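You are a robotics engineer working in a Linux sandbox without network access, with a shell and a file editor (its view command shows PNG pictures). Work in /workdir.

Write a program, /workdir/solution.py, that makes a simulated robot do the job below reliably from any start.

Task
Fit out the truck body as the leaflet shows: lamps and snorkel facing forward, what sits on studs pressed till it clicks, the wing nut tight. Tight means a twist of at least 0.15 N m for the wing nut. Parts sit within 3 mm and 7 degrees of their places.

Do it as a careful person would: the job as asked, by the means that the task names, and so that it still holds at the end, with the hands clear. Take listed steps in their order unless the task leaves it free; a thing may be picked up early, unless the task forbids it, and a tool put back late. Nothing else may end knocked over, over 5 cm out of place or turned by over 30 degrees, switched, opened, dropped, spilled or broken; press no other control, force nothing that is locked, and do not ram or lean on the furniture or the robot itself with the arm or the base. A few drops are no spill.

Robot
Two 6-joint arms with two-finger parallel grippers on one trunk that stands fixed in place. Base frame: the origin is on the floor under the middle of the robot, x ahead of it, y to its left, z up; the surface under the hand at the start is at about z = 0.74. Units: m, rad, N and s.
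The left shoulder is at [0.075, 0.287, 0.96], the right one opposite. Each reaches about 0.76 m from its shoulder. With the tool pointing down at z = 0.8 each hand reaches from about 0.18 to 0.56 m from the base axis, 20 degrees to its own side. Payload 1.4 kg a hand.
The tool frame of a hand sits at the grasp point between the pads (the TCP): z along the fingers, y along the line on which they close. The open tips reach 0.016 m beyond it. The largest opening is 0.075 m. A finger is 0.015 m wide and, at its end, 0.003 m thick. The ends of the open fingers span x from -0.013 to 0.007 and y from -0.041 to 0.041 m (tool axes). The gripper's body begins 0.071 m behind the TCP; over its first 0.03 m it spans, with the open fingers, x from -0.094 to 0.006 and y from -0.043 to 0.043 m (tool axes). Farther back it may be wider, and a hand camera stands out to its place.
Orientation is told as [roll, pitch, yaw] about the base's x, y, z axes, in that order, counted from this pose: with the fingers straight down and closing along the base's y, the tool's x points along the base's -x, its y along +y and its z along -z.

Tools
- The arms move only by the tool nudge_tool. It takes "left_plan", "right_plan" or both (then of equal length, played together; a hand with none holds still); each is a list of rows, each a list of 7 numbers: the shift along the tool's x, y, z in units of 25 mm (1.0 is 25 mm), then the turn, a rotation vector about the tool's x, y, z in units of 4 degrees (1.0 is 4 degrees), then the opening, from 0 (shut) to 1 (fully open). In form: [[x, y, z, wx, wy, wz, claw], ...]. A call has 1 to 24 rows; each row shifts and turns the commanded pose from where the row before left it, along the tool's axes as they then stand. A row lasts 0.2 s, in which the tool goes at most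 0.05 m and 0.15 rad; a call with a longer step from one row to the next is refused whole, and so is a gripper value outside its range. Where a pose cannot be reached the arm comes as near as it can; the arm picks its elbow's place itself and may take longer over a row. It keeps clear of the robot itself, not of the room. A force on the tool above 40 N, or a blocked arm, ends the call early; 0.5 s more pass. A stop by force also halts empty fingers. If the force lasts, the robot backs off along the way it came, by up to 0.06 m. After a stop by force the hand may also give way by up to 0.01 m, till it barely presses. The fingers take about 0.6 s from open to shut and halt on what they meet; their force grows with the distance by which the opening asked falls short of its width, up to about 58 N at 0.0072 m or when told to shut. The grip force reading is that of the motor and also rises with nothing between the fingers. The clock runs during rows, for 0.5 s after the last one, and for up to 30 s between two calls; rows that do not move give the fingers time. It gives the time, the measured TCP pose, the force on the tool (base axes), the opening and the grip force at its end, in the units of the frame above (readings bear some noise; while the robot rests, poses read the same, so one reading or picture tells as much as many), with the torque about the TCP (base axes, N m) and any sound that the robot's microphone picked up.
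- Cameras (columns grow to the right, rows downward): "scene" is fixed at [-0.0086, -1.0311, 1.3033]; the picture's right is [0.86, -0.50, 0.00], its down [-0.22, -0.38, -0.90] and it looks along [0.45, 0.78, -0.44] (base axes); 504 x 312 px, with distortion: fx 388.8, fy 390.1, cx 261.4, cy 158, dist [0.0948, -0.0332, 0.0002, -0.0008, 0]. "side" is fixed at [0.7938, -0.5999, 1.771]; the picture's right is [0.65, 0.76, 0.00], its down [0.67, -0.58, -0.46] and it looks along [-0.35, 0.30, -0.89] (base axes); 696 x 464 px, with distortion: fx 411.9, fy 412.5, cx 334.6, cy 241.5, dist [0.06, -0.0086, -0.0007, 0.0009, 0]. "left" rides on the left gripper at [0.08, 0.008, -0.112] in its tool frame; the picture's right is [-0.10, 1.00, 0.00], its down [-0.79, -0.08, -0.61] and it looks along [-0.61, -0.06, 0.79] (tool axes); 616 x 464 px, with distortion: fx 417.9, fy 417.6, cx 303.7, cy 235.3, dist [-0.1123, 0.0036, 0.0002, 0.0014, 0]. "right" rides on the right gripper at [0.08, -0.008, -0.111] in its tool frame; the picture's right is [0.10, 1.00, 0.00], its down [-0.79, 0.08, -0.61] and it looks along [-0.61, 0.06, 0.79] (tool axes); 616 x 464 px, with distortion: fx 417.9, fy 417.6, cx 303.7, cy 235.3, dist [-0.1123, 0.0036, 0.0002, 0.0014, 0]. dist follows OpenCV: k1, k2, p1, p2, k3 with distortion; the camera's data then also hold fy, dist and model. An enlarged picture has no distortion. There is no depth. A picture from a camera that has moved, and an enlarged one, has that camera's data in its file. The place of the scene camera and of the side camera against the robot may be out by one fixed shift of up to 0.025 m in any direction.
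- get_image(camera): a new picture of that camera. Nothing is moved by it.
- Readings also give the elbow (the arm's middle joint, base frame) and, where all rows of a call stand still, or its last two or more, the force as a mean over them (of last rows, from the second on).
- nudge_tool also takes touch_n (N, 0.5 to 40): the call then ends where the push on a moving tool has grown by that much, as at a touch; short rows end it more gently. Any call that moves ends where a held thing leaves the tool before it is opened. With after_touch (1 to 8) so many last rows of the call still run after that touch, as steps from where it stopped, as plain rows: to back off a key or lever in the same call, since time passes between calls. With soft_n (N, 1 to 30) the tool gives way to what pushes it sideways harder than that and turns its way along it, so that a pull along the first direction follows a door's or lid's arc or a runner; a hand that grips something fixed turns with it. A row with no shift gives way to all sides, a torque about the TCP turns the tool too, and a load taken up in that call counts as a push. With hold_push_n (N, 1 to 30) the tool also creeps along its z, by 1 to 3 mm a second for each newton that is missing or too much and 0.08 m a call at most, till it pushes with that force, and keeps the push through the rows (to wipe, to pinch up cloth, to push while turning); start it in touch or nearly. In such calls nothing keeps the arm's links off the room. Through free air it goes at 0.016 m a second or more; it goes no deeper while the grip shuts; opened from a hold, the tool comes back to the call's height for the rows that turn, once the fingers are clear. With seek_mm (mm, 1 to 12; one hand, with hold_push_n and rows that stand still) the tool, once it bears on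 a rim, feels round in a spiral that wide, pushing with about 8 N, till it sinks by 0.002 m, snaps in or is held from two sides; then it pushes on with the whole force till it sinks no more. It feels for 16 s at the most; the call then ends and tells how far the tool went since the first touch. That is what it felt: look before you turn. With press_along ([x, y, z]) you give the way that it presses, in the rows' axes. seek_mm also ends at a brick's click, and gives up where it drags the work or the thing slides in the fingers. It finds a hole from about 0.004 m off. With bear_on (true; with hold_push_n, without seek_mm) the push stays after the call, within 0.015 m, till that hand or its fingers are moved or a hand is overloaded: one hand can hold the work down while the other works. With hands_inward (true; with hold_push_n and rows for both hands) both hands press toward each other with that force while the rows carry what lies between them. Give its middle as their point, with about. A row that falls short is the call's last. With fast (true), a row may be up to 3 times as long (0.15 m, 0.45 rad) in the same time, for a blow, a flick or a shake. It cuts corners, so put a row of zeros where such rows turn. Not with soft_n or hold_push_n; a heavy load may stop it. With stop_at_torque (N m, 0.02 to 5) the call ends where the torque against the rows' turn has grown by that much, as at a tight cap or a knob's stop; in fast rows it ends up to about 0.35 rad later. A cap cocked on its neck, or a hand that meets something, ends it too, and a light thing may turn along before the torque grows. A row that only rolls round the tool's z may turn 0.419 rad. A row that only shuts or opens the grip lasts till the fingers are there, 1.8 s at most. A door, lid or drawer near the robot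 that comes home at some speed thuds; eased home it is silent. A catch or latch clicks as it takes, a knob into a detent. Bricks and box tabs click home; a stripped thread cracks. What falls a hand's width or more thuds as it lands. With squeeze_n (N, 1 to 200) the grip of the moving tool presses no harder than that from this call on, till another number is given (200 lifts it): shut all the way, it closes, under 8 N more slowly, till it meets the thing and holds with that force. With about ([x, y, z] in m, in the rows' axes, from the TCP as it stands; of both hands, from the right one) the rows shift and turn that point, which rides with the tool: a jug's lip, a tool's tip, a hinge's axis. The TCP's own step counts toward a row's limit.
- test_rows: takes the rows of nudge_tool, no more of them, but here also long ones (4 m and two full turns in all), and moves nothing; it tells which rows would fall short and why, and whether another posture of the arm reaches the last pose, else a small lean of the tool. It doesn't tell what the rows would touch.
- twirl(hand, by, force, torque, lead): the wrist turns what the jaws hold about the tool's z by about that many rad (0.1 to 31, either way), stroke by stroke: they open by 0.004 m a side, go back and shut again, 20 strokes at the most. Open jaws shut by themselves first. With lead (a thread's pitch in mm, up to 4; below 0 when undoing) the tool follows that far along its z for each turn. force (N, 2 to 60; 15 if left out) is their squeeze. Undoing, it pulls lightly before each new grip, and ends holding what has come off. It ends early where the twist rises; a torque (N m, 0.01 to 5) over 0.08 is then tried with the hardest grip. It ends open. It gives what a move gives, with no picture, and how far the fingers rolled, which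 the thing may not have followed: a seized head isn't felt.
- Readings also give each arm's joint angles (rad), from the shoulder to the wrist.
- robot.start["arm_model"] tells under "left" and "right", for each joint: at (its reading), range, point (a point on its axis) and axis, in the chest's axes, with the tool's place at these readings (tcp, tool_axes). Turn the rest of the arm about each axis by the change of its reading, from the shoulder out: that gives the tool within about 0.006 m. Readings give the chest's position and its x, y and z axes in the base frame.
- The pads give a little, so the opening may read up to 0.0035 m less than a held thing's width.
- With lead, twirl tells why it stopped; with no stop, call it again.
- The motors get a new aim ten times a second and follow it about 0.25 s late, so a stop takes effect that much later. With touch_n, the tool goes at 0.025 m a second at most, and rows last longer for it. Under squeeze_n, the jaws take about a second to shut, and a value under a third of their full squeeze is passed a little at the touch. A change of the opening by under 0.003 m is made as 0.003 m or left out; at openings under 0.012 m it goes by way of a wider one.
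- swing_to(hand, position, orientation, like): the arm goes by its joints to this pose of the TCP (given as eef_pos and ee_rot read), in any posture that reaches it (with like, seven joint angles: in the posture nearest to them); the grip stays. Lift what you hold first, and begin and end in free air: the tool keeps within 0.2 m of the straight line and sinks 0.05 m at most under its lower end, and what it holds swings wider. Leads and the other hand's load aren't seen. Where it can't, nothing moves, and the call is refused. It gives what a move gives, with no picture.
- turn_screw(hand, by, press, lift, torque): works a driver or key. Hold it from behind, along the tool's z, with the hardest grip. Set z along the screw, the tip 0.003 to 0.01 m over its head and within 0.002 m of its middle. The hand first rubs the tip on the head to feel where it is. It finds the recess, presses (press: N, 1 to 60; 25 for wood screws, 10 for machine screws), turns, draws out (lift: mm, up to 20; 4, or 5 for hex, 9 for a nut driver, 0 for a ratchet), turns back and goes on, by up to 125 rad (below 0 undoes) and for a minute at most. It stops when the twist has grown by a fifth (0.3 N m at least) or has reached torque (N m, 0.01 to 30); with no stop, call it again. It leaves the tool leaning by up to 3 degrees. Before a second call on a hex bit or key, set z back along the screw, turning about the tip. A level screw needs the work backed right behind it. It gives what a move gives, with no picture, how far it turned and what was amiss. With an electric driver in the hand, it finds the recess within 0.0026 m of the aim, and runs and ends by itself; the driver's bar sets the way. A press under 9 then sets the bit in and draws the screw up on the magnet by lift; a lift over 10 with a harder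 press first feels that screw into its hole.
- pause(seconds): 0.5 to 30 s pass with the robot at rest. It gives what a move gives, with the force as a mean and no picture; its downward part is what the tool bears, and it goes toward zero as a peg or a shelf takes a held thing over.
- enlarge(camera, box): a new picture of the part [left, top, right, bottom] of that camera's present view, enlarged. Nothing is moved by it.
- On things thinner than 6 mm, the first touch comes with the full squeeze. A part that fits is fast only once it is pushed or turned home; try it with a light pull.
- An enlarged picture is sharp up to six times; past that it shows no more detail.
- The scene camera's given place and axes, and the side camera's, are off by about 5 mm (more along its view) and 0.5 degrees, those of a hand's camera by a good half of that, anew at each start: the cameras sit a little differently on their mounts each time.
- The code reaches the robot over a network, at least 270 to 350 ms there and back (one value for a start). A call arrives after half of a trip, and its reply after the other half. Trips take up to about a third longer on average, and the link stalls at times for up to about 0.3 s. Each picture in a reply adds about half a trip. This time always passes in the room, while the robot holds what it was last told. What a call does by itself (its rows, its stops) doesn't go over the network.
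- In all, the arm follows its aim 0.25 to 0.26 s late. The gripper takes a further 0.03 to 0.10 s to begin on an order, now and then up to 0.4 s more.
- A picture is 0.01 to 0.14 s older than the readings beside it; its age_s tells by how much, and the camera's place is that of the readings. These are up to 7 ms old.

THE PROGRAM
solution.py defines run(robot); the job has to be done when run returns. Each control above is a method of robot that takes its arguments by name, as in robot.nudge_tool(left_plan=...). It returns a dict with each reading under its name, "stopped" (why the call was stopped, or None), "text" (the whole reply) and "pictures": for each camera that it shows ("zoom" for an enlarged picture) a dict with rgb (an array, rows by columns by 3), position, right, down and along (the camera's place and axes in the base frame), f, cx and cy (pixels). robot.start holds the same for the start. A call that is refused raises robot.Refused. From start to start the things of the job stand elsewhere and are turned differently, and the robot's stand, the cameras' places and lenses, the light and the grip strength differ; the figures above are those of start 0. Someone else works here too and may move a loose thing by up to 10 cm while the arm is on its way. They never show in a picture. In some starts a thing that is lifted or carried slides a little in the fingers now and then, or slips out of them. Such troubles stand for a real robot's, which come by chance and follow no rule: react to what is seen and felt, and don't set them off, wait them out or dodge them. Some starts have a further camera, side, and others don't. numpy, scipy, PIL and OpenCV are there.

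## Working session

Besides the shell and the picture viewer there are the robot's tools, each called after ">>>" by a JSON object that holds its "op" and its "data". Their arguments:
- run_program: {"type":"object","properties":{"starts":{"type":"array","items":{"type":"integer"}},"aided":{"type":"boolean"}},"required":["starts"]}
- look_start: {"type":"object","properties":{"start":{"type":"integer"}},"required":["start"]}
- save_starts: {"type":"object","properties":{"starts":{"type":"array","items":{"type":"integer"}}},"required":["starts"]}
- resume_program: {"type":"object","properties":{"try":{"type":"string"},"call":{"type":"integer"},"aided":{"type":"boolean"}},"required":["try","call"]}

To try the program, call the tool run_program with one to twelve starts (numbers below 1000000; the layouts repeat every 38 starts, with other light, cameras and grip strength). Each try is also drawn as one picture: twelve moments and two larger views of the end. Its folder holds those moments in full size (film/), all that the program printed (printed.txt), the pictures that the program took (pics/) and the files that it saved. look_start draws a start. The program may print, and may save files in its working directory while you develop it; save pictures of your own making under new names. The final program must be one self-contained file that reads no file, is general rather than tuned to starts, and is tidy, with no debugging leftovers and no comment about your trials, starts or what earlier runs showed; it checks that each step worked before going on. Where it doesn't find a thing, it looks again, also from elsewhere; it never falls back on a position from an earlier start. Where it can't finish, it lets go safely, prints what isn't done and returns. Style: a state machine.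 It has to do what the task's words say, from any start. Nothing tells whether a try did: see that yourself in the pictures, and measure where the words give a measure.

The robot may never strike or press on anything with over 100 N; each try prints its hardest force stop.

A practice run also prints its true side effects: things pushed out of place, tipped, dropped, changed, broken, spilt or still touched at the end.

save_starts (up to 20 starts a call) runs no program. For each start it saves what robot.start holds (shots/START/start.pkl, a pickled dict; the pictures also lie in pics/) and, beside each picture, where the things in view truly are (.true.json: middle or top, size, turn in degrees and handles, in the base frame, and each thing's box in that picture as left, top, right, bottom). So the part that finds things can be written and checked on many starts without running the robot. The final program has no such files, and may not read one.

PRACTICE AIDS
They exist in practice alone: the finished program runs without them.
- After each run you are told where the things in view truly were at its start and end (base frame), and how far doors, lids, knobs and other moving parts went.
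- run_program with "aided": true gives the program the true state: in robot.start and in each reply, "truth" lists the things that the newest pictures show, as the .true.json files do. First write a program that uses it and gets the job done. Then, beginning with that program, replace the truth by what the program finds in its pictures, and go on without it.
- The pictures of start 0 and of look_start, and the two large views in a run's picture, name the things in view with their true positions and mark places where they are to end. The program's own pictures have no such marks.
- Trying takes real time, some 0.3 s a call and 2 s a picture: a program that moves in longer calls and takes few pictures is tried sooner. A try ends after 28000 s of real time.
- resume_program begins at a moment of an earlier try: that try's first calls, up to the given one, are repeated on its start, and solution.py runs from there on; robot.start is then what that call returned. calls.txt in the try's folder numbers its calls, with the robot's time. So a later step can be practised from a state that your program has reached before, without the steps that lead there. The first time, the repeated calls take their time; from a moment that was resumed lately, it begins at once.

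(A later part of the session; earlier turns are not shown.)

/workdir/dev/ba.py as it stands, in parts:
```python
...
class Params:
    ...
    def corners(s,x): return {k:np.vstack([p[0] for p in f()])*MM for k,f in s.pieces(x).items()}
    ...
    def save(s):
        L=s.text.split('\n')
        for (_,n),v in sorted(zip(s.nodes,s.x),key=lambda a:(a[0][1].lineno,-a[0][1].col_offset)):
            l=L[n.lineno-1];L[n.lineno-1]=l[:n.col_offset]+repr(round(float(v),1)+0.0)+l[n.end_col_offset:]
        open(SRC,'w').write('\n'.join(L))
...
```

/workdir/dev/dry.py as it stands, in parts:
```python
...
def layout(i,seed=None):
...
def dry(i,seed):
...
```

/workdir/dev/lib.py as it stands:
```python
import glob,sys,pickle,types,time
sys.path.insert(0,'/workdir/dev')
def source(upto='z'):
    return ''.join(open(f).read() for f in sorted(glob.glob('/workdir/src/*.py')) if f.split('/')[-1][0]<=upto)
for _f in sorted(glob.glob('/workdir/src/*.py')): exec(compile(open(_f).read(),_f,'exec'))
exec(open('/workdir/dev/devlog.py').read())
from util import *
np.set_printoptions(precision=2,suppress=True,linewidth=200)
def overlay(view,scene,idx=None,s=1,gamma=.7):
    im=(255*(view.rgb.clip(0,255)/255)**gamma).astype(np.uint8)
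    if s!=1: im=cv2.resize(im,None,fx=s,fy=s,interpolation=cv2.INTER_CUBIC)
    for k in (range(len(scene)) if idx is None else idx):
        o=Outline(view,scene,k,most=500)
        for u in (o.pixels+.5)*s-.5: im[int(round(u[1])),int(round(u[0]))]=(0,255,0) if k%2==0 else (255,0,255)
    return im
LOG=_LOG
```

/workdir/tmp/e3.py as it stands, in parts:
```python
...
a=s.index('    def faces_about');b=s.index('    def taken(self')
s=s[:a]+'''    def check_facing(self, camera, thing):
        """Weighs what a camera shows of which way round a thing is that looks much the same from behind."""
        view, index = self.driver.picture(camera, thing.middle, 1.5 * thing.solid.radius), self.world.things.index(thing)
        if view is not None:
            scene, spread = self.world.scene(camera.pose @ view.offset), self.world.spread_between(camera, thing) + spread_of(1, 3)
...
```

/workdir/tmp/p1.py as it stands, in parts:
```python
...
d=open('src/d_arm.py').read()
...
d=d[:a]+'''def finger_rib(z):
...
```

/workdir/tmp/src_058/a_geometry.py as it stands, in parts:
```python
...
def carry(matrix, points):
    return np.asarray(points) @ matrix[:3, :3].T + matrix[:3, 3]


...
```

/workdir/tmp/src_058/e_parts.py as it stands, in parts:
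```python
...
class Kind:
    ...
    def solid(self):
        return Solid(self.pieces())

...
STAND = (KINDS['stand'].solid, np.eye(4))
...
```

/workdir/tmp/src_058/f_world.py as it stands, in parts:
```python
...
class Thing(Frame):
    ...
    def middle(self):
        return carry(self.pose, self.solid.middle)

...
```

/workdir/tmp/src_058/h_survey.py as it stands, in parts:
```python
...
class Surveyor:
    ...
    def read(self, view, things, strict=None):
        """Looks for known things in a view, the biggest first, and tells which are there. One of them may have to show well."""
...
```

```bash
cd /workdir; cat src/f_world.py
```

```text
# ---------------------------------------------------------------- what is where: one Kalman filter over arms, cameras and things

def jaw(side, width):
    return [((corners + width / 2 / MM * Y) * (1, side, 1), paint, edges) for corners, paint, edges in finger()]


PALM, FINGERS = Shape(palm()), [Shape(jaw(side, 0)) for side in SIDES]


def spread_of(position, angle):
    """A covariance from standard deviations in mm and degrees."""
    return np.diag(np.r_[np.broadcast_to(position, 3) * MM, np.broadcast_to(angle, 3) * DEG] ** 2)


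def spread_about(place, point, position, angle):
    """The same for turns about a point and along the world's axes, told in the axes of a pose."""
    change = adjoint(inv(place) @ shift(point))
    return change @ spread_of(position, angle) @ change.T


def resting(solid, rotation, spot, height=TABLE_Z):
    """The pose in which a solid lies on a level top with its middle over a spot."""
    bottom = (rotation[..., 2, :] @ solid.corners.T).min(-1, keepdims=True)
    return poses(rotation, np.concatenate([spot[..., :2] - (rotation @ solid.middle)[..., :2], height - bottom], -1))


def settled(kind, place, height=TABLE_Z):
    """The nearest pose in which a thing can lie."""
    options = [(rest, place @ twin) for rest in kind.lies for twin in kind.twins]
    rest, turned = max(options, key=lambda option: option[0][2] @ option[1][2, :3])
    turn = turned[:3, :3] @ rest.T
    rotation = rot_z(np.arctan2(turn[1, 0] - turn[0, 1], turn[0, 0] + turn[1, 1])) @ rest @ turned[:3, :3].T @ place[:3, :3]
    return resting(kind.solid, rotation, carry(place, kind.solid.middle), height)


def lying_spread(solid, place, position, yaw, tilt=0.3):
    return spread_about(place, carry(place, solid.middle), (position, position, 0.2), (tilt, tilt, yaw))


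class Frame:
    """An uncertain pose that rides on a parent: an arm, another frame, or the world (None)."""

    def __init__(self, world, parent, local, spread):
        self.parent, self.local, self.slots = parent, local, world.claim(self, spread)

    def correct(self, step):
        self.local = self.local @ pose_of(step)

    @property
    def pose(self):
        return self.local if self.parent is None else self.parent.pose @ self.local

    def slopes(self, size):
        slopes = np.zeros((6, size)) if self.parent is None else adjoint(inv(self.local)) @ self.parent.slopes(size)
        slopes[:, self.slots] += np.eye(6)
        return slopes


class Thing(Frame):
    def __init__(self, world, name, local):
        super().__init__(world, None, local, spread_of(100, 30))
        self.name, self.kind, self.solid = name, KINDS[name], KINDS[name].solid
        self.home, self.faith = local, 0  # how much speaks for its facing the way it is thought to
        world.things.append(self)

    @property
    def middle(self):
        return carry(self.pose, self.solid.middle)

    @property
    def bottom(self):
        return carry(self.pose, self.solid.corners)[:, 2].min()

    @property
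    def foot(self):
        return self.kind.feet(self.pose).mean(0)

    def misfit(self, seat):
        """How far the worst of its pegs is beside and above its place at a pose, and by what angle it leans."""
        misses = self.kind.feet(self.pose) - self.kind.feet(seat)
        return norm(misses[:, :2], axis=1).max(), misses[:, 2].max(), np.arccos(np.clip(self.pose[2, 2], -1, 1))

    def rides_on(self, frame):
        return self is frame or self.parent is frame or (isinstance(self.parent, Thing) and self.parent.rides_on(frame))


class Camera(Frame):
    def __init__(self, world, name, picture, arm):
        self.name, self.gain, self.lens = name, None, {key: picture[key] for key in ('f', 'cx', 'cy')}
        self.size = np.array(np.shape(picture['rgb'])[1::-1])
        self.given = camera_pose(picture) if arm is None else inv(arm.read) @ camera_pose(picture)
        super().__init__(world, arm, self.given, spread_of(16, 0.6) if arm is None else spread_of(2.5, 0.3))

    def view(self, picture):
        view = View(picture, self.gain)
        view.camera, self.gain = self, view.gain
        view.offset = inv(self.given if self.parent is None else self.parent.read @ self.given) @ camera_pose(picture)
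        return view

    def pixels(self, points):
        return points[..., :2] / np.maximum(points[..., 2:], 1e-3) * self.lens['f'] + (self.lens['cx'], self.lens['cy'])


class Arm:
    """An arm's readings, and how its tool truly lies off them: by joint offsets, play, a tilt, a shift and a wandering rest."""
    DOUBTS = np.r_[0.012, 0.012, 0.02, 0.03, 0.03, 0.03, [0.0015] * 6, [0.004] * 3, [0.018] * 3, [0.0013] * 3, [0.004] * 3]

    def __init__(self, world, hand, reply):
        self.hand, self.errors, self.slots = hand, np.zeros(len(self.DOUBTS)), world.claim(self, np.diag(self.DOUBTS ** 2))
        self.q, self.play = read_posture(reply, hand), np.zeros(6)
        self.aim, self.learnt, self.opening, self.adrift = self.q, np.zeros((2, 6)), OPEN, True
        self.held, self.hold = None, 0.0
        self.note(reply)

    def note(self, reply):
        """Takes in the readings and tells how far the joints went."""
        self.read, self.width = read_pose(reply, self.hand), reply[self.hand + '_width']
        self.force = np.array(reply.get(self.hand + '_mean force', reply[self.hand + '_ft_force']))
        self.moment = np.array(reply[self.hand + '_moment'])
        before, self.q = self.q, read_posture(reply, self.hand)
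        self.play = (self.play + (self.q - before) / 0.002).clip(-1, 1)
        return norm(self.q - before)

    @property
    def emptied(self):
        return self.width < 0.3 * self.hold

    def leads(self, q, ways):
        """How far each joint's aim must lead to move it one way (1, -1) against its friction, or to leave it at ease (0)."""
        reach = UPPER_ARM * np.sin(q[1]) + FOREARM * np.sin(q[1] + q[2] - BEND)
        friction = np.array([0.006, max(0.074 * reach - 0.006, 0.006), 0.013, 0.017, 0.017, 0.012])
        return ways * friction + ((1 + ways) * self.learnt[0] + (1 - ways) * self.learnt[1]) / 2

    def aims(self, postures):
        """Aims that lead the joints through closely spaced postures, and the ways in which they last move."""
        at, ways, aims = self.q, np.zeros(6), []
        for q in postures:
            at, ways = q, np.where(np.abs(q - at) > 1e-5, np.sign(q - at), ways)
            aims.append(q + self.leads(q, ways))
        return aims, ways

    def learn(self, wanted, ways):
        self.learnt += 0.35 * np.array([ways > 0, ways < 0]) * (wanted - self.q).clip(-0.015, 0.015)
        self.learnt = 0.97 * self.learnt.clip(-0.04, 0.04)

    def correct(self, step):
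        self.errors = self.errors + step

    def effects(self, q):
        """The tool's pose as read, and the shift and turn (world axes) that each error gives it."""
        points, axes, tool = chain(self.hand, q)
        joints = np.concatenate([np.cross(axes, tool[..., None, :3, 3] - points), axes], -1)
        plain = np.broadcast_to(np.eye(6), joints.shape)
        return tool, np.concatenate([joints, joints * self.play[:, None], plain, plain], -2)

    def tool(self, q):
        tool, effects = self.effects(q)
        return displaced(tool, self.errors @ effects)

    def posture(self, tool):
        """The readings at which the tool truly has this pose, and their distance from the joints' limits."""
        q, margin = backward(self.hand, tool)
        for _ in range(3):
            q, margin = backward(self.hand, displaced(tool, -self.errors @ self.effects(q)[1]))
        return q, margin

    @property
    def pose(self):
        return self.tool(self.q)

    def slopes(self, size):
        slopes = np.zeros((6, size))
        slopes[:, self.slots] = adjoint(pose(self.pose[:3, :3].T)) @ self.effects(self.q)[1].T
        return slopes

    def balls(self):
        return np.vstack([placed(self.pose, hand_balls(self.width)), link_balls(self.hand, self.q)])


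def displaced(tools, steps):
    spins = Rotation.from_rotvec(steps[..., 3:].reshape(-1, 3)).as_matrix().reshape(steps.shape[:-1] + (3, 3))
    return poses(spins @ tools[..., :3, :3], tools[..., :3, 3] + steps[..., :3])


class World:
    def __init__(self, start):
        self.spread, self.owners, self.things, self.lost = np.zeros((0, 0)), [], [], []
        self.arms = {hand: Arm(self, hand, start) for hand in HANDS}
        self.cameras = {name: Camera(self, name, picture, self.arms.get(name)) for name, picture in start['pictures'].items()}
        self.grid, self.span = None, np.zeros((2, 2))

    def claim(self, owner, spread):
        first = len(self.spread)
        self.spread = block_diag(self.spread, spread)
        self.owners.append(owner)
        return slice(first, len(self.spread))

    def note(self, reply):
        for arm in self.arms.values():
            kept, rest = np.exp(-arm.note(reply) / 0.6), slice(arm.slots.stop - 6, arm.slots.stop)
            arm.errors[-6:] *= kept
            self.spread[rest] *= kept
            self.spread[:, rest] *= kept
            self.spread[rest, rest] += (1 - kept ** 2) * np.diag(arm.DOUBTS[-6:] ** 2)

    def doubt(self, frame, spread):
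        self.spread[frame.slots, frame.slots] += spread

    def put(self, frame, parent, local, spread):
        """Forgets what was known of a frame and places it anew."""
        frame.parent, frame.local = parent, local
        self.spread[frame.slots], self.spread[:, frame.slots] = 0, 0
        self.doubt(frame, spread)

    def relabel(self, thing, twin):
        """Turns a thing's axes to others in which it is the same."""
        change, thing.local = adjoint(inv(twin)), thing.local @ twin
        self.spread[thing.slots] = change @ self.spread[thing.slots]
        self.spread[:, thing.slots] = self.spread[:, thing.slots] @ change.T

    def lay(self, thing, camera, height=TABLE_Z, blur=2.5):
        """Takes a thing to have come to rest, within some mm of the line on which a camera now has it."""
        place = settled(thing.kind, thing.pose, height)
        self.put(thing, None, place, lying_spread(thing.solid, place, 100, 30, thing.kind.wobble))
        sight = np.r_[unit(thing.middle - camera.pose[:3, 3]) @ place[:3, :3], 0, 0, 0]
        spread = spread_about(place, thing.middle, blur, (90, 90, 3)) + 0.01 * np.outer(sight, sight)
        self.fuse(camera, thing, inv(camera.pose) @ place, inv(spread))

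    def lose(self, thing):
        """Leaves a thing, and what rides on it, out of account till it is found again."""
        self.hand_over(thing, None)
        self.lost += [one for one in self.things if one.rides_on(thing)]
        self.things = [one for one in self.things if one not in self.lost]

    def admit(self, name, place):
        """A thing that has been found, for the first time or again."""
        known = [thing for thing in self.lost if thing.name == name and thing.parent is None]
        if not known:
            return Thing(self, name, place)
        known[0].local = place
        self.things += [one for one in self.lost if one.rides_on(known[0])]
        self.lost = [one for one in self.lost if one not in self.things]
        return known[0]

    def between(self, base, frame):
        """The pose of a frame in another, and its slopes with all that is uncertain."""
        size = len(self.spread)
        if base is None:
            return frame.pose, frame.slopes(size)
        place = inv(base.pose) @ frame.pose
        return place, frame.slopes(size) - adjoint(inv(place)) @ base.slopes(size)

    def spread_between(self, base, frame):
        slopes = self.between(base, frame)[1]
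        return slopes @ self.spread @ slopes.T

    def hand_over(self, frame, parent):
        """Lets a frame ride on another parent from now on."""
        frame.local, slopes = self.between(parent, frame)
        frame.parent = parent
        self.spread[frame.slots] = slopes @ self.spread
        self.spread[:, frame.slots] = self.spread @ slopes.T

    def fuse(self, base, frame, measured, information, pull=np.zeros(6)):
        """Takes in a measurement of a frame's pose in another."""
        total = np.zeros(len(self.spread))
        for _ in range(3):
            place, slopes = self.between(base, frame)
            shared = self.spread @ slopes.T
            gain = shared @ inv(np.eye(6) + information @ slopes @ shared)
            step = gain @ (information @ (slopes @ total - step_of(inv(measured) @ place)) + pull) - total
            total += step
            for owner in self.owners:
                owner.correct(step[owner.slots])
        self.spread -= gain @ information @ shared.T
        self.spread = (self.spread + self.spread.T) / 2

    def obstacles(self, *left_out):
        things = self.things + [thing for thing in self.lost if thing.name == 'truck' or thing.parent is not None]
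        solids = [(thing.solid, thing.pose) for thing in things if not any(thing.rides_on(frame) for frame in left_out)]
        return solids + [STAND]

    def named(self, name):
        return [thing for thing in self.things if thing.name == name]

    def table(self):
        """The table's axes, and the corners of a part of it that is sure: where its grid showed or things stood, and to both sides of the leaflet."""
        axes = self.grid.pose if self.grid else np.eye(4)
        feet = [carry(inv(axes) @ thing.home, thing.solid.corners[(thing.solid.corners @ thing.home[2, :3]).argsort()[:8]]) for thing in self.things]
        sides = [carry(inv(axes), leaflet.middle) + 0.56 * side * Y for leaflet in self.named('leaflet') for side in SIDES]
        sure = np.vstack([np.vstack(feet + sides)[:, :2], self.span])
        return axes, sure.min(0), sure.max(0)

    def inland(self, points):
        """How far within that part some points are."""
        axes, low, high = self.table()
        flat = carry(inv(axes), points)[..., :2]
        return np.minimum(flat - low, high - flat).min(-1)

    # -------- pictures

    def scene(self, eye):
        """The things, then each hand's palm and two fingers, then the robot's stand, as a camera at this pose has them."""
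        scene = [(thing.solid, thing.pose) for thing in self.things]
        for arm in self.arms.values():
            tool = arm.pose
            scene += [(PALM, tool)] + [(shape, tool @ shift(side * Y * arm.width / 2)) for shape, side in zip(FINGERS, SIDES)]
        return [(shape, inv(eye) @ place) for shape, place in scene] + [(KINDS['stand'].solid, inv(eye))]

    def expose(self, view):
        """Evens out the camera's exposure by the paints that the view should show."""
        eye = view.camera.pose @ view.offset
        pixels = view.size * (np.indices((24, 24)).reshape(2, -1).T + 0.5) / 24
        rays = view.rays(pixels)
        _, which, _, paint, _ = cast(self.scene(eye), rays)
        spots = on_plane(inv(eye) @ shift(TABLE_Z * Z), rays)[:, :2]
        known = np.where(which < 0, (np.abs(spots - (0.5, -0.1)) < (0.25, 0.55)).all(1), which < len(self.things))
        weights = known / PAINT_SPREADS[paint, 0] ** 2 * np.where(PAINT_TONES[paint, 0] > 5, 1, 0.2)
        if known.sum() > 40:
            ratios = (np.exp(PAINT_TONES[paint, 0]) - 42) / (view.colours(pixels).sum(1) + 3)
            order = ratios.argsort()
            view.brighten(np.clip(ratios[order[np.searchsorted(weights[order].cumsum(), 0.4 * weights.sum())]], 0.5, 1.5))
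            view.factor = ratios[order[np.searchsorted(weights[order].cumsum(), 0.4 * weights.sum())]]  # dev

    def accept(self, view, frame, match, floor, offset=np.eye(4)):
        """Fuses a match in a view, allowing for the faults of the model."""
        soften, change = inv(np.eye(6) + match.information @ floor), adjoint(inv(offset))
        self.fuse(view.camera, frame, view.offset @ match.place @ inv(offset),
                  change.T @ soften @ match.information @ change, change.T @ soften @ match.pull)

    def see_grid(self, view):
        eye, floor = view.camera.pose @ view.offset, spread_of(0.2, 0.03)
        if self.grid is None:
            match = GridMatch(view, inv(eye) @ shift((0.45, 0, TABLE_Z)), spread_of((300, 300, 15), (4, 4, 30)), self.scene(eye))
            if match.quality < 0.5 or match.length < 100:
                return False
            found = eye @ match.place
            self.grid = Frame(self, None, pose(rot_z(vector_of(found[:3, :3])[2]), (*found[:2, 3], TABLE_Z)), spread_of((100, 100, 0), (0, 0, 20)))
        else:
            spread = self.spread_between(view.camera, self.grid) + spread_of(0.5, 0.1)
            match = GridMatch(view, inv(eye) @ self.grid.pose, spread, self.scene(eye))
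            log('   grid', view.camera.name, match.quality, match.length, getattr(match, 'surprise', 0))  # dev
            if match.quality < 0.5 or match.length < 80 or match.surprise > 35:
                return False
            if max(spread[0, 0], spread[1, 1]) > (0.2 * PITCH) ** 2:  # one line may be taken for the next
                floor = spread_of((500, 500, 0.2), 0.03)
            else:
                self.span = np.sort(np.vstack([self.span, 0.98 * match.span]), 0)[[0, -1]]
        self.accept(view, self.grid, match, floor)
        return True

    def see_fingers(self, view):
        """Sets a hand's camera right against the fingers that it shows, if they are wide open."""
        arm, floor = view.camera.parent, spread_of(0.3, 0.3)
        if arm.width < 0.04 or arm.held is not None:
            return
        jaws = Shape([piece for side in SIDES for piece in jaw(side, arm.width)])
        scene = [(shape, inv(view.camera.local @ view.offset)) for shape in (jaws, PALM)]
        spread = self.spread_between(view.camera, arm) + 4 * floor
        match = Match(view, scene, 0, spread, search(view, scene, 0, spread)[0])
        log('   finger', arm.hand, match.quality, match.length, match.surprise, (carry(view.camera.local @ view.offset @ match.place, 0.016 * Z) - 0.016 * Z) / MM)  # dev
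        if match.quality > 0.55:
            self.accept(view, arm, match, floor)

    def see(self, view, thing, least=0.45):
        """Looks for a thing where it should be: True if it is there, False if not, None if it is out of sight."""
        scene, index = self.scene(view.camera.pose @ view.offset), self.things.index(thing)
        outline = Outline(view, scene, index, 150)
        if len(outline) < 12:
            return None
        middle = outline.points.mean(0)
        flaw = 0.25 * MM / norm(outline.points.std(0))  # by this share the part of it that is in view may differ from its model
        sight = np.r_[middle - inv(scene[index][1])[:3, 3], 0, 0, 0]
        floor = spread_about(np.eye(4), middle, 0.15, np.hypot(0.05, flaw / DEG)) + flaw ** 2 * np.outer(sight, sight)
        spread = self.spread_between(view.camera, thing) + floor
        slopes = outline.slopes(view, scene[index][1])[1]
        wide = np.einsum('ni,ij,nj->n', slopes, spread, slopes).mean() > 2.5 ** 2
        guesses = [None] + ([search(view, scene, index, spread)[0]] if wide else [])
        match = max((Match(view, scene, index, spread, guess) for guess in guesses), key=lambda match: match.quality - 0.005 * match.surprise)
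        log('   see', view.camera.name, thing.name, 'wide' * int(wide), match.quality, match.length / MM, match.surprise, step_of(inv(scene[index][1]) @ match.place) * UNITS)  # dev
        if match.length < min(1.2 * thing.solid.radius, 0.1):
            return None
        if match.quality < least or match.surprise > 30:
            return False
        self.accept(view, thing, match, floor)
        return True
```

```bash
cd /workdir; sed -n 30,110p src/h_survey.py
```

```text
        return 0.0, 0.0
    tones = tone(view.colours(pixels[own]))
    odds = (likeness(tones, paint[own]) + 0.03) / np.maximum(likeness(tones, 0), 0.1)
    return np.log(odds).mean(), own.mean() * (high - low).prod() * (carry(place, shape.middle)[2] / view.focus[0]) ** 2


def rate(view, scene, index, spread):
    """Fits a shape of a scene to a view: how much speaks for it in all, the match, and how much its paints do."""
    match = Match(view, scene, index, spread, search(view, scene, index, spread)[0])
    likely, area = coverage(view, [*scene[:index], (scene[index][0], match.place), *scene[index + 1:]], index)
    return likely * area + 0.01 * (match.quality - 0.35) * match.length, match, likely


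def closeness(points, spots, reach):
    return np.exp(-0.5 * (cdist(points[:, :2], np.reshape(spots, (-1, 3))[:, :2]) / reach) ** 2).sum(1)


def glints(view):
    """Where sharp streaks without colour lie, as polished tubes make them, filled in."""
    streaks = cv2.GaussianBlur(sum(view.sharpness), (0, 0), 2) > 1.0
    return cv2.dilate(streaks.astype(np.uint8), np.ones((7, 7), np.uint8)) > 0


class Surveyor:
    """Takes pictures and brings the world up to date with them."""

    def __init__(self, driver):
        self.driver, self.world, self.random = driver, driver.world, driver.random
        self.hints, self.hinted = [], []  # kinds and places that are worth another look, and those that have had one
        self.overdue = collections.Counter()  # how many searches in a row have missed each kind

    def read(self, view, things, strict=None):
        """Looks for known things in a view, the biggest first, and tells which are there. One of them may have to show well."""
        eye = inv(view.camera.pose @ view.offset)
        sizes = {}
        for thing in things:
            middle = carry(eye, thing.middle)
            size = thing.solid.radius / max(middle[2], 0.02)
            if middle[2] > -thing.solid.radius and view.holds(view.pixels(middle), -1.5 * size * view.focus[0]):
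                sizes[thing] = size
        return {thing: self.world.see(view, thing, 0.58 if thing is strict else 0.45) for thing in sorted(sizes, key=sizes.get, reverse=True)}

    def look(self, camera, things, around=None, radius=0.0, strict=None):
        view = self.driver.picture(camera, around, radius)
        if view is None:
            return {}
        if camera.parent is not None and around is None:
            self.world.see_fingers(view)
        if camera.parent is not None and (around is None or radius > 0.06):
            self.world.see_grid(view)
        seen = self.read(view, things, strict)
        snap(self.world, view, things)  # dev
        return seen

    def has_shifted(self, truck, suspect):
        """Has the fixed cameras confirm the truck's pose. If they do not, or if it is suspect anyway, they find it anew."""
        def shown():
            views = [self.driver.picture(camera, truck.middle, truck.solid.radius) for camera in self.world.cameras.values() if camera.parent is None]
            [snap(self.world, view, [truck]) for view in views]  # dev
            return any([view and self.world.see(view, truck, 0.35) for view in views])
        if not suspect and shown():
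            return False
        self.world.doubt(truck, lying_spread(truck.solid, truck.pose, 20, 5, 0.01))
        if not shown():
            raise Astray(truck)
        return True

    def check_facing(self, camera, thing):
        """Weighs what a camera shows of which way round a thing is that looks much the same from behind."""
        view, index = self.driver.picture(camera, thing.middle, 1.5 * thing.solid.radius), self.world.things.index(thing)
        if view is not None:
            scene, spread = self.world.scene(camera.pose @ view.offset), self.world.spread_between(camera, thing) + spread_of(1, 3)
            ahead, about = (rate(view, [*scene[:index], (thing.solid, scene[index][1] @ turn), *scene[index + 1:]], index, spread)[0] for turn in spins(2))
            thing.faith += (ahead - about) / max(ahead, about, 500 * MM ** 2)
            log('   faces', thing.name, ahead * 1e3, about * 1e3, thing.faith, truly(thing))  # dev
        if thing.faith < -0.04:
            thing.faith = -thing.faith
            self.world.relabel(thing, spins(2)[1])
            raise Trouble(f'the {thing.name} faces the other way')

    def taken(self, view):
```

```bash
cd /workdir; grep -n "def pallet" -A14 src/b_shapes.py; grep -n "def board" -A12 src/b_shapes.py; cat tmp/t24.py; cat dev/dry.py | head -150
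```

```text
116:def pallet():
117-    width, deck = 83.7, 3.6
118-    return [(slab(71.5, width, 0, deck), 'wood', 'outline')] + [(slab(7.6, width, deck, 11.5) + (side * 16.0, 0, 0), 'wood', 'all') for side in SIDES]
119-
120-
121-def latches(spacing, reach, low, high):
122-    return [(slab(6, 1, low, high) + (way * spacing, side * (reach - 1 / 2), 0), 'steel', 'outline') for way in SIDES for side in SIDES]
123-
124-
125-def case():
126-    return [(rounded(slab(56.3, 34.4, 0, 28.2), 1.2), 'green', 'outline')] + latches(14.0, 18.4, 15.6, 24.2)
127-
128-
129-def snorkel():
130-    back, front, low, top, half = -5.5, 9.3, 56.7, 70.1, 5.2
110:def board():
111-    top = 7.6
112-    return [(slab(99.6, 27.8, 0, top), 'orange', 'all')] + \
113-           [(disc(2.8, (top - -0.0, top + 1 / 20), at=(side * 29.0, 0, 0), sides=12), 'hole', 'outline') for side in SIDES]
114-
115-
116-def pallet():
117-    width, deck = 83.7, 3.6
118-    return [(slab(71.5, width, 0, deck), 'wood', 'outline')] + [(slab(7.6, width, deck, 11.5) + (side * 16.0, 0, 0), 'wood', 'all') for side in SIDES]
119-
120-
121-def latches(spacing, reach, low, high):
122-    return [(slab(6, 1, low, high) + (way * spacing, side * (reach - 1 / 2), 0), 'steel', 'outline') for way in SIDES for side in SIDES]
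src=open('/workdir/dev/dry.py').read().split("if __name__")[0]
exec(src)
np.set_printoptions(precision=3,suppress=True,linewidth=200)
for i in range(38):
    W=layout(i); P=Planner(W); truck=W.named('truck')[0]; pal=W.named('pallet')[0]
    out=[]
    for b in W.named('board'):
        obs=[(t.solid,t.pose) for t in W.things if t is not b and t is not truck]+[STAND]
        alone=[(pal.solid,pal.pose),STAND]
        c=P.efforts(b.kind.grasps,b.pose@b.kind.twins,obs)[0].min()
        c2=P.efforts(b.kind.grasps,b.pose@b.kind.twins,alone)[0].min()
        out.append(f'{b.middle[:2]} d{from_shoulders(b.middle[None]).min():.2f} {c:.1f}/{c2:.1f}')
    bad=any('inf' in o for o in out)
    print(i,'*' if bad else ' ',f'pal {pal.middle[:2]} yaw {heading_of(pal.pose)/DEG:.0f}',' | '.join(out))
print(inv(pal.pose)@W.named('board')[0].pose, inv(pal.pose)@W.named('board')[1].pose)
exec(open('/workdir/dev/lib.py').read())
import os;os.chdir('/workdir/tmp');LOG['file']=open('/dev/null','w');LOG['cases']=False
LAY=pickle.load(open('/workdir/L.pkl','rb'))
START=pickle.load(open('/workdir/shots/0/start.pkl','rb'))
def layout(i,seed=None):
    W=World(START)
    for n,p in LAY[i]: Thing(W,n,p)
    ly=W.named('leaflet')[0].middle[1];W.span=np.array([(.4,ly-.62),(.5,ly+.62)])
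    if seed is not None:
        rng=np.random.default_rng(seed*100+i)
        for a in W.arms.values(): a.errors[:-6]=(rng.normal(size=len(a.DOUBTS))*a.DOUBTS)[:-6]
    return W


# ---- a dry run: the real job with ideal motion and no pictures
EV=[]
def keep(job,tag=''):
    if LOG['t']>9000: raise SystemExit
    LOG['last']=freeze(job)
def truly(t): return ''
def _move(self,arm,postures,free=True):
    P=np.array(postures);W=self.world;job=self.job
    if len(P):
        if slack(P).min()<-0.035: log('LIMIT',arm.hand,slack(P).min());EV.append('limit')
        P=P.clip(LOWEST,HIGHEST)
        balls=self.bulk(arm);n=len(hand_balls(0))
        obs=[t for t in W.things if not t.rides_on(arm)]
        for t in obs:
            own=job.move is not None and t is job.move.thing and arm.opening==0
            c=clearance(placed(arm.tool(P),balls[:n]),[(t.solid,t.pose)],0).min() if not own else 1
            c2=clearance(placed(arm.tool(P),balls[n:]),[(t.solid,t.pose)],0).min() if len(balls)>n and not getattr(self,'seating',0) else 1
            if c<-0.0008 or c2<-0.0025: log('HIT',arm.hand,t.name,c/MM,c2/MM);EV.append('hit:'+t.name)
        if shyness(forward(arm.hand,P)).min()<-0.004: log('SHY',shyness(forward(arm.hand,P)).min()/MM);EV.append('shy')
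        if self.elbow_room(arm,P,balls).min()<-0.01: log('ARMS',self.elbow_room(arm,P,balls).min()/MM);EV.append('arms')
        arm.q=arm.aim=P[-1];arm.read=forward(arm.hand,arm.q);LOG['t']+=.2*len(P)+1.5
Driver.move=_move
Driver.anchor=lambda self,arm:None
def _play(self,arm,aims,**o): return True
Driver.play=_play
def _grip(self,arm,opening,**o):
    arm.opening=min(opening,OPEN);arm.width=arm.opening if opening>0 else 0 if getattr(self,'poking',0) else self.job.move.grasp.width;LOG['t']+=1.5
Driver.grip=_grip
def jump(driver,arm,tool):
    q,m=arm.posture(tool);driver.move(arm,[q])
def _settle(self,arm,goal,rows,within,tries=8): jump(self,arm,goal);LOG['t']+=4
Driver.settle=_settle
def _look(self,camera,things,*a): LOG['t']+=1;return {t:True for t in things}
Surveyor.look=_look
Surveyor.survey=lambda self:None
Surveyor.check_facing=lambda *a:None
Surveyor.search=lambda self:None
World.fuse=lambda *a,**k:None
def _land(self,arm,point,drop,force=0): jump(self.driver,arm,shift(-drop*Z)@arm.pose)
Handler.land=_land
def _enter(self,arm,base,seat,attempt):
    self.hover(arm,base,seat,0);self.driver.seating=1;jump(self.driver,arm,base.pose@seat@inv(arm.held.local));self.driver.seating=0;return True
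Handler.enter=_enter
def _press(self,arm,point): self.driver.clicks+=1;return True
Handler.press=_press
def _poke(self,arm,thing,tool):
    self.driver.poking=1;self.driver.grip(arm,0);self.driver.poking=0
    self.go(arm,*[shift(h*Z)@thing.pose@tool for h in (.03,.02)]);self.driver.glide(arm,thing.pose@tool);self.driver.glide(arm,shift(.025*Z)@arm.pose,free=False);self.driver.clicks+=1
Handler.poke=_poke
def _tow(self,arm,truck,goal):
    hold=inv(truck.pose)@arm.pose
    for p in slide(truck.pose,goal,.015):
        truck.local=p;jump(self.driver,arm,p@hold)
        for t in self.world.things:
            if t.parent is None and t is not truck and clearance(placed(t.pose,t.solid.balls),[(truck.solid,p)],0)<0: EV.append('bulldoze:'+t.name)
    EV.append('tow');self.back_off(arm)
Handler.tow=_tow
def _screw(self,arm,nut,start,angle):
    truck=nut.parent;self.driver.grip(arm,.043);tool=truck.pose@start
    self.go(arm,*[shift(h*Z)@tool for h in (.045,.03,.022)]);self.driver.glide(arm,tool)
    post=nut.pose[:3,3];self.driver.move(arm,arm.posture(wound(tool,post,np.linspace(0,angle,9)))[0])
    EV.append(f'stroke{angle/DEG:.0f}/{lean(arm.pose)/DEG:.0f}');self.driver.glide(arm,shift(.03*Z)@arm.pose,free=False)
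Handler.screw=_screw
_log=log
def log(*a):
    if a[0] in('TROUBLE',):
        if not any(e[0]=='{' for e in EV): open(f'/workdir/tmp/tr_{LOG["id"]}.z','wb').write(LOG['last'])
        EV.append('{'+f'{a[1]}: {a[2]}'+'}')
        if sum(e[0]=='{' for e in EV)>=int(os.environ.get('FAILS',4)): raise SystemExit
    if a[0]=='PUT': EV.append('put:'+a[1])
    if a[0]=='PLAN' and len(a)>5: LOG['worst']=max(LOG.get('worst',(0,'')),(round(min(a[5]-a[7],99),1),a[1]))
    if a[0]=='BERTH' and norm(a[1]-a[2])>0: EV.append(f'{a[1]}->{a[2]}')
    if a[0]=='PLAN rescue': EV.append('rescue:'+a[1])
    _log(*a)
_route=Driver.route
def route2(self,arm,goal,margin=.022):
    r=_route(self,arm,goal,margin)
    if margin<.02 and r is not None: EV.append(f'lax{margin*1000:.0f}')
    if r is None and margin<.006:
        LOG['nr']=LOG.get('nr',0)+1
        open(f'/workdir/tmp/nr_{LOG["id"]}_{LOG["nr"]}.z','wb').write(freeze((self.world,arm.hand,goal)))
    return r
Driver.route=route2
def dry(i,seed):
    LOG['id']=f'{i}_{seed}';LOG['nr']=0
    EV.clear();LOG['t']=0;LOG['worst']=(0,'');LOG['file']=open(f'/workdir/tmp/dry{i}_{seed}.txt','w',buffering=1);t0=time.time()
    job=Job(types.SimpleNamespace(start={}),layout(i,seed));job.driver.robot=None;job.driver.job=job;job.driver.reply={'left_finger_force':0,'right_finger_force':0}
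    try:
        with contextlib.redirect_stdout(None): job.run(job.survey)
    except SystemExit: pass
    ev=[f'{k}{"*"+str(n) if n>1 else ""}' for k,n in collections.Counter(e for e in EV if not e.startswith('put:')).items()]
    print(i,'OK ' if len(job.fitted)==17 and not sum(job.failures.values()) else 'BAD',len(job.fitted),f'{time.time()-t0:.0f}s t{LOG["t"]:.0f} puts',sum(e.startswith('put:') for e in EV),'P'*('put:pallet' in EV),LOG['worst'][1],LOG['worst'][0],' '.join(ev),flush=True)
    return job
if __name__=='__main__':
    for a in sys.argv[2:]:
        for i in range(int(a.split('-')[0]),int(a.split('-')[-1])+1): dry(i,int(sys.argv[1]))
```

```bash
cd /workdir; export OMP_NUM_THREADS=1; time python tmp/t24.py 2>&1 | grep -E "\*|\[\[|^ \[" | head -30; cat src/g_motion.py | sed -n 1,278p
```

```text
2 * pal [0.234 0.048] yaw -72 [0.21 0.04] d0.30 inf/inf | [0.258 0.056] d0.31 0.3/0.3
11 * pal [ 0.232 -0.029] yaw -84 [ 0.207 -0.032] d0.31 inf/inf | [ 0.257 -0.026] d0.34 1.1/1.1
13 * pal [ 0.251 -0.037] yaw -86 [ 0.226 -0.038] d0.31 inf/inf | [ 0.276 -0.035] d0.34 0.1/0.1
19 * pal [0.233 0.126] yaw -81 [0.209 0.122] d0.23 inf/inf | [0.258 0.129] d0.26 0.8/0.8
26 * pal [0.251 0.044] yaw -92 [0.226 0.045] d0.30 inf/inf | [0.276 0.043] d0.34 0.0/0.0
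[[ 1.     0.     0.    -0.   ]
 [ 0.     1.     0.    -0.025]
 [ 0.     0.     1.     0.012]
 [ 0.     0.     0.     1.   ]] [[1.    0.    0.    0.   ]
 [0.    1.    0.    0.025]
 [0.    0.    1.    0.012]
 [0.    0.    0.    1.   ]]


# ---------------------------------------------------------------- moving the soft arms

LEVERS = np.array([0.45, 0.45, 0.4, 0.24, 0.17, 0.08])  # about how far each joint is from the fingertips
SCATTER = spread_of(0.55, 0.1)  # of what the tool makes of a command
SHY_BALLS = np.vstack([hand_balls(0.05)[:-len(PALM_BALLS):5] + (0, 0, 0, 0.008), PALM_BALLS[:-4] + (0, 0, 0, 0.022),
                       PALM_BALLS[-4:] + (0, 0, 0, 0.004)])
SUBSETS = np.array(list(itertools.product((0, 1), repeat=6)))[1:]


class Trouble(Exception):
    """A step did not go as planned."""


class Astray(Trouble):
    def __init__(self, thing):
        super().__init__(f'the {thing.name} is not where it was')
        self.thing = thing


def yardstick(tool, points, weights=np.eye(3), tilt=0.012):
    """Rows that turn a small step of the tool into the weighted lengths by which it misses at some points."""
    rotation = tool[:3, :3]
    rows = [weights @ np.c_[rotation, -skew(point - tool[:3, 3]) @ rotation] / np.sqrt(len(points)) for point in points]
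    return np.vstack(rows + [np.c_[np.zeros((3, 3)), tilt * rotation]])


def shyness(tools):
    """How much further than it insists the robot is from its own body, at some tool poses as read."""
    return clearance(placed(tools, SHY_BALLS), [STAND], 0)


def eased(rows):
    """Shares of a way that starts and ends gently, for a way that would take so many rows at an even pace."""
    count = 2 + int(1.3 * rows)
    return (1 - np.cos(np.pi * np.arange(1, count + 1) / count))[:, None] / 2


def wound(tool, point, angle):
    """A pose turned clockwise about the upright line through a point."""
    return poses(turns(2, -angle), point) @ shift(-point) @ tool


class Driver:
    """Carries out motions, keeping the world up to date."""

    def __init__(self, robot, world):
        self.robot, self.world, self.reply, self.clicks = robot, world, robot.start, 0
        self.random = np.random.default_rng(0)

    def call(self, control, **arguments):
        try:
            self.reply = getattr(self.robot, control)(**arguments)
        except self.robot.Refused as refusal:
            raise Trouble(f'{control} was refused: {refusal}')
        self.world.note(self.reply)
        self.clicks += sum(line.count('snap') + line.count('click') for line in self.reply['text'].splitlines() if line.startswith('heard'))
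        trace(self, control, arguments)  # dev
        return self.reply

    def picture(self, camera, around=None, radius=0.0):
        """A view from a camera, enlarged about a point if one is given; None if that point is not in its picture."""
        if around is None:
            view = camera.view(self.robot.get_image(camera=camera.name)['pictures'][camera.name])
        else:
            point = carry(inv(camera.pose), around)
            centre = camera.pixels(point)
            if point[2] < 0.03 or (centre < 0).any() or (centre > camera.size).any():
                return None
            half = camera.size / 2 * np.clip(2 * radius * camera.lens['f'] / point[2] / camera.size[1], 1 / 6, 1)
            centre = centre.clip(half, camera.size - half)
            box = [float(value) for value in (*(centre - half), *(centre + half))]
            view = camera.view(self.robot.enlarge(camera=camera.name, box=box)['pictures']['zoom'])
        self.world.expose(view)
        return view

    def anchor(self, arm):
        """Gives the arm a known aim again, since the scatter of its rows adds up. Only in free air."""
        arm.aim, arm.adrift = arm.q + arm.leads(arm.q, 0), False
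        tool = forward(arm.hand, arm.aim)
        self.call('swing_to', hand=arm.hand, position=tool[:3, 3].tolist(), like=list(self.reply[arm.hand + '_joint angles']),
                  orientation=Rotation.from_matrix(tool[:3, :3] @ DOWN).as_euler('xyz').tolist())

    def play(self, arm, aims, **options):
        """Sends the joints' aims as rows, one for every 0.2 s. False if the arm was stopped on the way."""
        rows = []
        for aim in aims:
            whole = step_of(inv(forward(arm.hand, arm.aim)) @ forward(arm.hand, aim))
            between = forward(arm.hand, np.linspace(arm.aim, aim, 2 + int(max(norm(whole[:3]) / 0.04, norm(whole[3:]) / 0.12))))
            rows += [np.r_[step_of(inv(a) @ b) / np.repeat((0.025, 4 * DEG), 3), arm.opening / OPEN] for a, b in zip(between, between[1:])]
            arm.aim = aim
        for first in range(0, len(rows), 24):
            if self.call('nudge_tool', **{arm.hand + '_plan': np.array(rows[first:first + 24]).tolist()}, **options)['stopped']:
                arm.aim, arm.adrift = arm.q, True
                return False
        return True

    def bear(self, arm, aims):
        if not self.play(arm, aims):
            raise Trouble(f'the {arm.hand} arm was stopped')

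    def grip(self, arm, opening):
        if min(opening, OPEN) != arm.opening:
            arm.opening = min(opening, OPEN)
            self.play(arm, [arm.aim] * (2 + int(abs(opening - arm.width) / 0.025)))

    def move(self, arm, postures, free=True):
        """Goes through closely spaced postures, and ends with an aim at which the joints are at ease."""
        (aims, ways), end = arm.aims(postures), postures[-1]
        self.bear(arm, aims + [aims[-1], aims[-1], end + arm.leads(end, 0)])
        if free and gap(arm.read, forward(arm.hand, end))[0] > 0.012:
            log('  adrift', (end - arm.q) / MM)  # dev
            arm.adrift = True
        elif free:
            arm.learn(end, ways)

    def wind(self, arm, tool, point, angle, push=0.0, **options):
        """Winds the tool on from a pose about a point, pushing down there. False if it is stopped."""
        postures = arm.posture(wound(tool, point, angle * eased(abs(angle) / 0.15)[:, 0]))[0]
        points, axes, _ = chain(arm.hand, postures)
        aims = np.array(arm.aims(postures)[0]) - push * np.cross(axes, point - points)[..., 2] / STIFFNESS
        return self.play(arm, [*aims, aims[-1]], **options)

    def follow(self, arm, postures, pace=0.025):
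        """Goes through postures, halting at each."""
        path = [arm.q]
        for q in postures:
            step = q - path[-1]
            path += list(path[-1] + eased(np.abs(step * np.maximum(LEVERS, 0.2)).max() / pace) * step * (np.abs(step) > 0.002))
        self.move(arm, path[1:])

    def glide(self, arm, *tools, pace=0.012, free=True):
        """Takes the tool along straight lines through some poses."""
        path, at = [arm.q], arm.pose
        for tool in tools:
            step = np.r_[tool[:3, 3] - at[:3, 3], vector_of(tool[:3, :3] @ at[:3, :3].T)]
            postures, margins = arm.posture(displaced(at, eased(max(norm(step[:3]), 0.2 * norm(step[3:])) / pace) * step))
            if margins[-1] < -0.03 and free:
                raise Trouble(f'the {arm.hand} arm cannot reach that far')
            postures = postures[:max(1, (margins > (-0.03 if free else min(slack(arm.q), 0) - 0.01)).sum())]
            postures = postures.clip(LOWEST, highest(postures))
            path += list(np.where(np.abs(postures - path[-1]).max(0) > 0.002, postures, path[-1]))
            at = tool
        self.move(arm, path[1:], free)

    def trim(self, arm, goal, rows):
        """One small step toward a tool pose, by only those joints that are worth their scatter."""
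        wanted, steering = rows @ step_of(inv(arm.pose) @ goal), jacobian(arm.hand, arm.q)
        slopes = rows @ steering
        used, scatter = slopes * SUBSETS[:, None], np.linalg.solve(steering, np.sqrt(SCATTER))
        normal = np.swapaxes(used, 1, 2) @ used + np.diag((0.07 * norm(slopes, axis=0)) ** 2 + 1e-9)
        steps = np.linalg.solve(normal, (wanted @ used)[..., None])[..., 0]
        strays = 0.7 * ((used @ scatter) ** 2).sum((1, 2)) + 0.3 * ((used * norm(scatter, axis=1)) ** 2).sum((1, 2))
        step, before = steps[(((steps @ slopes.T - wanted) ** 2).sum(1) + 0.3 * strays).argmin()], arm.q
        self.move(arm, [arm.q + step])
        log('    trim', norm(wanted) / MM, (step / MM).round(), ((arm.q - before) / MM).round())  # dev

    def settle(self, arm, goal, rows, within, tries=8):
        """Trims till the tool is near enough to a pose by a yardstick, and tells how near it is."""
        for attempt in range(tries + 1):
            miss = norm(rows @ step_of(inv(arm.pose) @ goal))
            if miss < within * (1 + attempt / tries) or attempt == tries:
                log('  settled', attempt, miss / MM)  # dev
                if miss > within + 5 * MM:
                    arm.adrift = True
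                    raise Trouble(f'the {arm.hand} arm does not get where it should')
                return miss
            if arm.adrift:
                self.anchor(arm)
            self.trim(arm, goal, rows)

    def offsets(self, arm, force, point, torque=np.zeros(3)):
        """How far the joints' aims must lead for the tool to put a force and a torque on something at a point."""
        tool = arm.pose
        wrench = np.r_[force @ tool[:3, :3], (torque + np.cross(point - tool[:3, 3], force)) @ tool[:3, :3]]
        return jacobian(arm.hand, arm.q).T @ wrench / STIFFNESS

    # -------- ways through free air

    def bulk(self, arm):
        """Balls in the tool's axes for the hand and for what it carries."""
        carried = [placed(inv(arm.pose) @ thing.pose, thing.solid.balls) for thing in self.world.things if thing.rides_on(arm)]
        return np.vstack([hand_balls(max(arm.width, arm.opening))] + carried)

    def other(self, arm):
        return next(one for one in self.world.arms.values() if one is not arm)

    def elbow_room(self, arm, postures, balls):
        """The clearance from the other arm in each of a stack of postures."""
        mine = np.concatenate([placed(arm.tool(postures), balls[::5]), link_balls(arm.hand, postures)], 1)
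        theirs = self.other(arm).balls()[::-2]
        apart = cdist(mine[..., :3].reshape(-1, 3), theirs[:, :3]) - theirs[:, 3]
        return (apart.min(1).reshape(mine.shape[:2]) - mine[..., 3]).min(1) - 0.03

    def room(self, arm, postures, balls, obstacles, others=True):
        """The clearance of the tool's balls and of the arm's links in each of a stack of postures."""
        least = np.min([clearance(placed(arm.tool(postures), balls), obstacles), clearance(link_balls(arm.hand, postures), obstacles[:-1]),
                        shyness(forward(arm.hand, postures)) + 0.012], 0)
        return np.minimum(least, self.elbow_room(arm, postures, balls)) if others else least

    def waypoints(self, arm, ends):
        """Postures over and behind two postures, between them, and high over the table."""
        tools, random = forward(arm.hand, ends), self.random
        escapes = np.vstack([shift(up * Z) @ tools @ shift(-back * Z) for up in (0, 0.025, 0.06, 0.11, 0.17) for back in (0, 0.03, 0.07) if up or back])
        tools = np.repeat(tools, 40, 0)
        inward = (SHOULDERS[arm.hand] - tools[:, :3, 3]) * (1, 1, 0)
        tools[:, :3, 3] += random.uniform(0.02, 0.28, (80, 1)) * Z + random.uniform(-0.15, 0.5, (80, 1)) * inward + random.normal(0, 0.02, (80, 3))
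        mixed = ends[0] + random.uniform(0, 1, (60, 1)) * (ends[1] - ends[0]) + random.normal((0, -0.35, -0.1, 0, 0, 0), 0.3, (60, 6))
        high = [(end[0], *bends, *(end[4:] + share * ((np.pi / 2, 0) - end[4:])))
                for end in ends for share in (0, 0.7) for bends in ((-0.2, 1.9, 1.1), (0.2, 1.4, 1.1), (-0.4, 1.9, 0.6))]
        postures = np.vstack([backward(arm.hand, np.vstack([escapes, tools]))[0], mixed, high]).clip(LOWEST + 0.04)
        return postures.clip(None, highest(postures) - 0.04)

    def perils(self, arm, postures, obstacles):
        """How bad a fall of the held thing would be in each of some postures: from high up, onto something, out of reach or off the table."""
        points = forward(arm.hand, postures.reshape(-1, 6))[:, :3, 3]
        below = clearance(np.c_[points[:, :2], np.tile((TABLE_Z + 0.06, 0), (len(points), 1))][:, None], obstacles, 0)
        nearest = from_shoulders(points).min(1)
        beyond = np.array([(nearest - 0.48) / 0.03, (0.23 - nearest) / 0.015, (0.26 - points[:, 0]) / 0.02, (0.06 - self.world.inland(points)) / 0.015])
        return ((points[:, 2] - TABLE_Z) / 0.1 + 2 * (below < 0.025) + beyond.clip(0, 6).sum(0)).reshape(postures.shape[:-1])

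    def route(self, arm, goal, margin):
        """Postures that lead to a goal posture through free air, or None."""
        def cramped(postures):
            needed = np.minimum(tight, 0.7 * tight) - 0.001 + 6 * margin * cdist(postures * LEVERS, ends * LEVERS)
            return self.room(arm, postures, balls, obstacles) < needed.min(1).clip(None, margin)
        balls, obstacles, ends = self.bulk(arm), self.world.obstacles(arm), np.array([arm.q, goal])
        tight, nodes = self.room(arm, ends, balls, obstacles), self.waypoints(arm, ends)
        nodes = np.vstack([ends, nodes[~cramped(nodes)]])
        spans = cdist(nodes * LEVERS, nodes * LEVERS)
        lengths, checked = spans + 0.06, set()
        if arm.held is not None:
            perils = self.perils(arm, 0.75 * nodes + 0.25 * nodes[:, None], obstacles)
            lengths = spans * (1 + perils + perils.T) / 5 + 0.06
        for _ in range(100):
            before = dijkstra(lengths, indices=0, return_predecessors=True)[1]
            if before[1] < 0:
                return None
            way = [1]
            while way[0]:
                way.insert(0, before[way[0]])
            fresh = [pair for pair in zip(way, way[1:]) if pair not in checked]
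            if not fresh:
                return nodes[way[1:]]
            a, b = fresh[0]
            checked.add((a, b))
            postures = np.linspace(nodes[a], nodes[b], 8 + int(spans[a, b] / 0.012))
            for away in cdist(postures[cramped(postures)][::10] * LEVERS, nodes * LEVERS):  # legs that pass close by may be blocked too
                lengths += 0.1 * np.exp(-((away + away[:, None]) ** 2 - spans ** 2) / 0.25 ** 2) * np.outer(away > 0.04, away > 0.04)
                lengths[a, b] = lengths[b, a] = np.inf
        return None

    def parking(self, arm):
        return np.array([np.sign(SHOULDERS[arm.hand][1]) * 0.9, -0.2, 1.6, 1.2, np.pi / 2, 0])

    def park(self, arm):
        if norm(arm.q - self.parking(arm)) > 0.2:
            self.travel(arm, self.parking(arm))

    def travel(self, arm, goal):
        """Takes an arm to a posture, with the other one out of its way, the slower the narrower the way is."""
        other = self.other(arm)
        way = self.route(arm, goal, 0.022) if self.elbow_room(arm, goal[None], self.bulk(arm))[0] > 0.035 else None
        if way is None and norm(other.q - self.parking(other)) > 0.2:
            with contextlib.suppress(Trouble):
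                self.thread(other, self.parking(other))
        self.thread(arm, goal, way)
        if arm.adrift:
            self.thread(arm, goal)

    def thread(self, arm, goal, way=None):
        for margin, pace in ((0.022, 0.03 if arm.held is None else 0.022), (0.011, 0.015), (0.005, 0.01)):
            way = self.route(arm, goal, margin) if way is None else way
            if way is not None:
                self.anchor(arm)
                return self.follow(arm, way, pace)
        raise Trouble(f'no free way for the {arm.hand} arm')
real	0m5.603s
user	0m5.114s
sys	0m0.401s
```

```bash
cd /workdir; ls shots | head -50 | tr '\n' ' '; ls shots/11/pics; cat > tmp/t30.py <<'E'
src=open('/workdir/dev/dry.py').read().split("if __name__")[0]
exec(src)
from PIL import Image, ImageDraw
def top(W,extra=(),S=700):
    im=Image.new('RGB',(int(1.1*S),int(.75*S)),'white');d=ImageDraw.Draw(im)
    f=lambda p:((.55-p[1])*S,(.8-p[0])*S)
    for t in sorted(W.things,key=lambda t:t.middle[2]):
        c=carry(t.pose,t.solid.corners)[:,:2];h=c[ConvexHull(c).vertices]
        d.polygon([f(p) for p in h],outline='black');d.text(f(t.middle),t.name[:5],fill='red')
    c=STAND[0].corners[:,:2];d.polygon([f(p) for p in c[ConvexHull(c).vertices]],outline='blue')
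    for s,p,col in extra:
        c=carry(p,s.corners)[:,:2];d.polygon([f(p) for p in c[ConvexHull(c).vertices]],outline=col)
    return im
if __name__=='__main__':
    ims=[top(layout(i)) for i in (2,11,13,19,26,36)]
    w,h=ims[0].size;o=Image.new('RGB',(2*w,3*h))
    for k,im in enumerate(ims):o.paste(im,(k%2*w,k//2*h))
    o.save('/workdir/tmp/a.png')
E
rm -f tmp/a.png; OMP_NUM_THREADS=1 python tmp/t30.py
```

```text
0 1 10 11 12 13 14 15 16 17 18 19 2 20 21 22 23 24 25 26 27 28 29 3 30 31 32 33 34 35 36 37 4 5 6 7 8 9 000_left.json
000_left.png
000_left.true.json
000_right.json
000_right.png
000_right.true.json
000_scene.json
000_scene.png
000_scene.true.json
000_side.json
000_side.png
000_side.true.json
```

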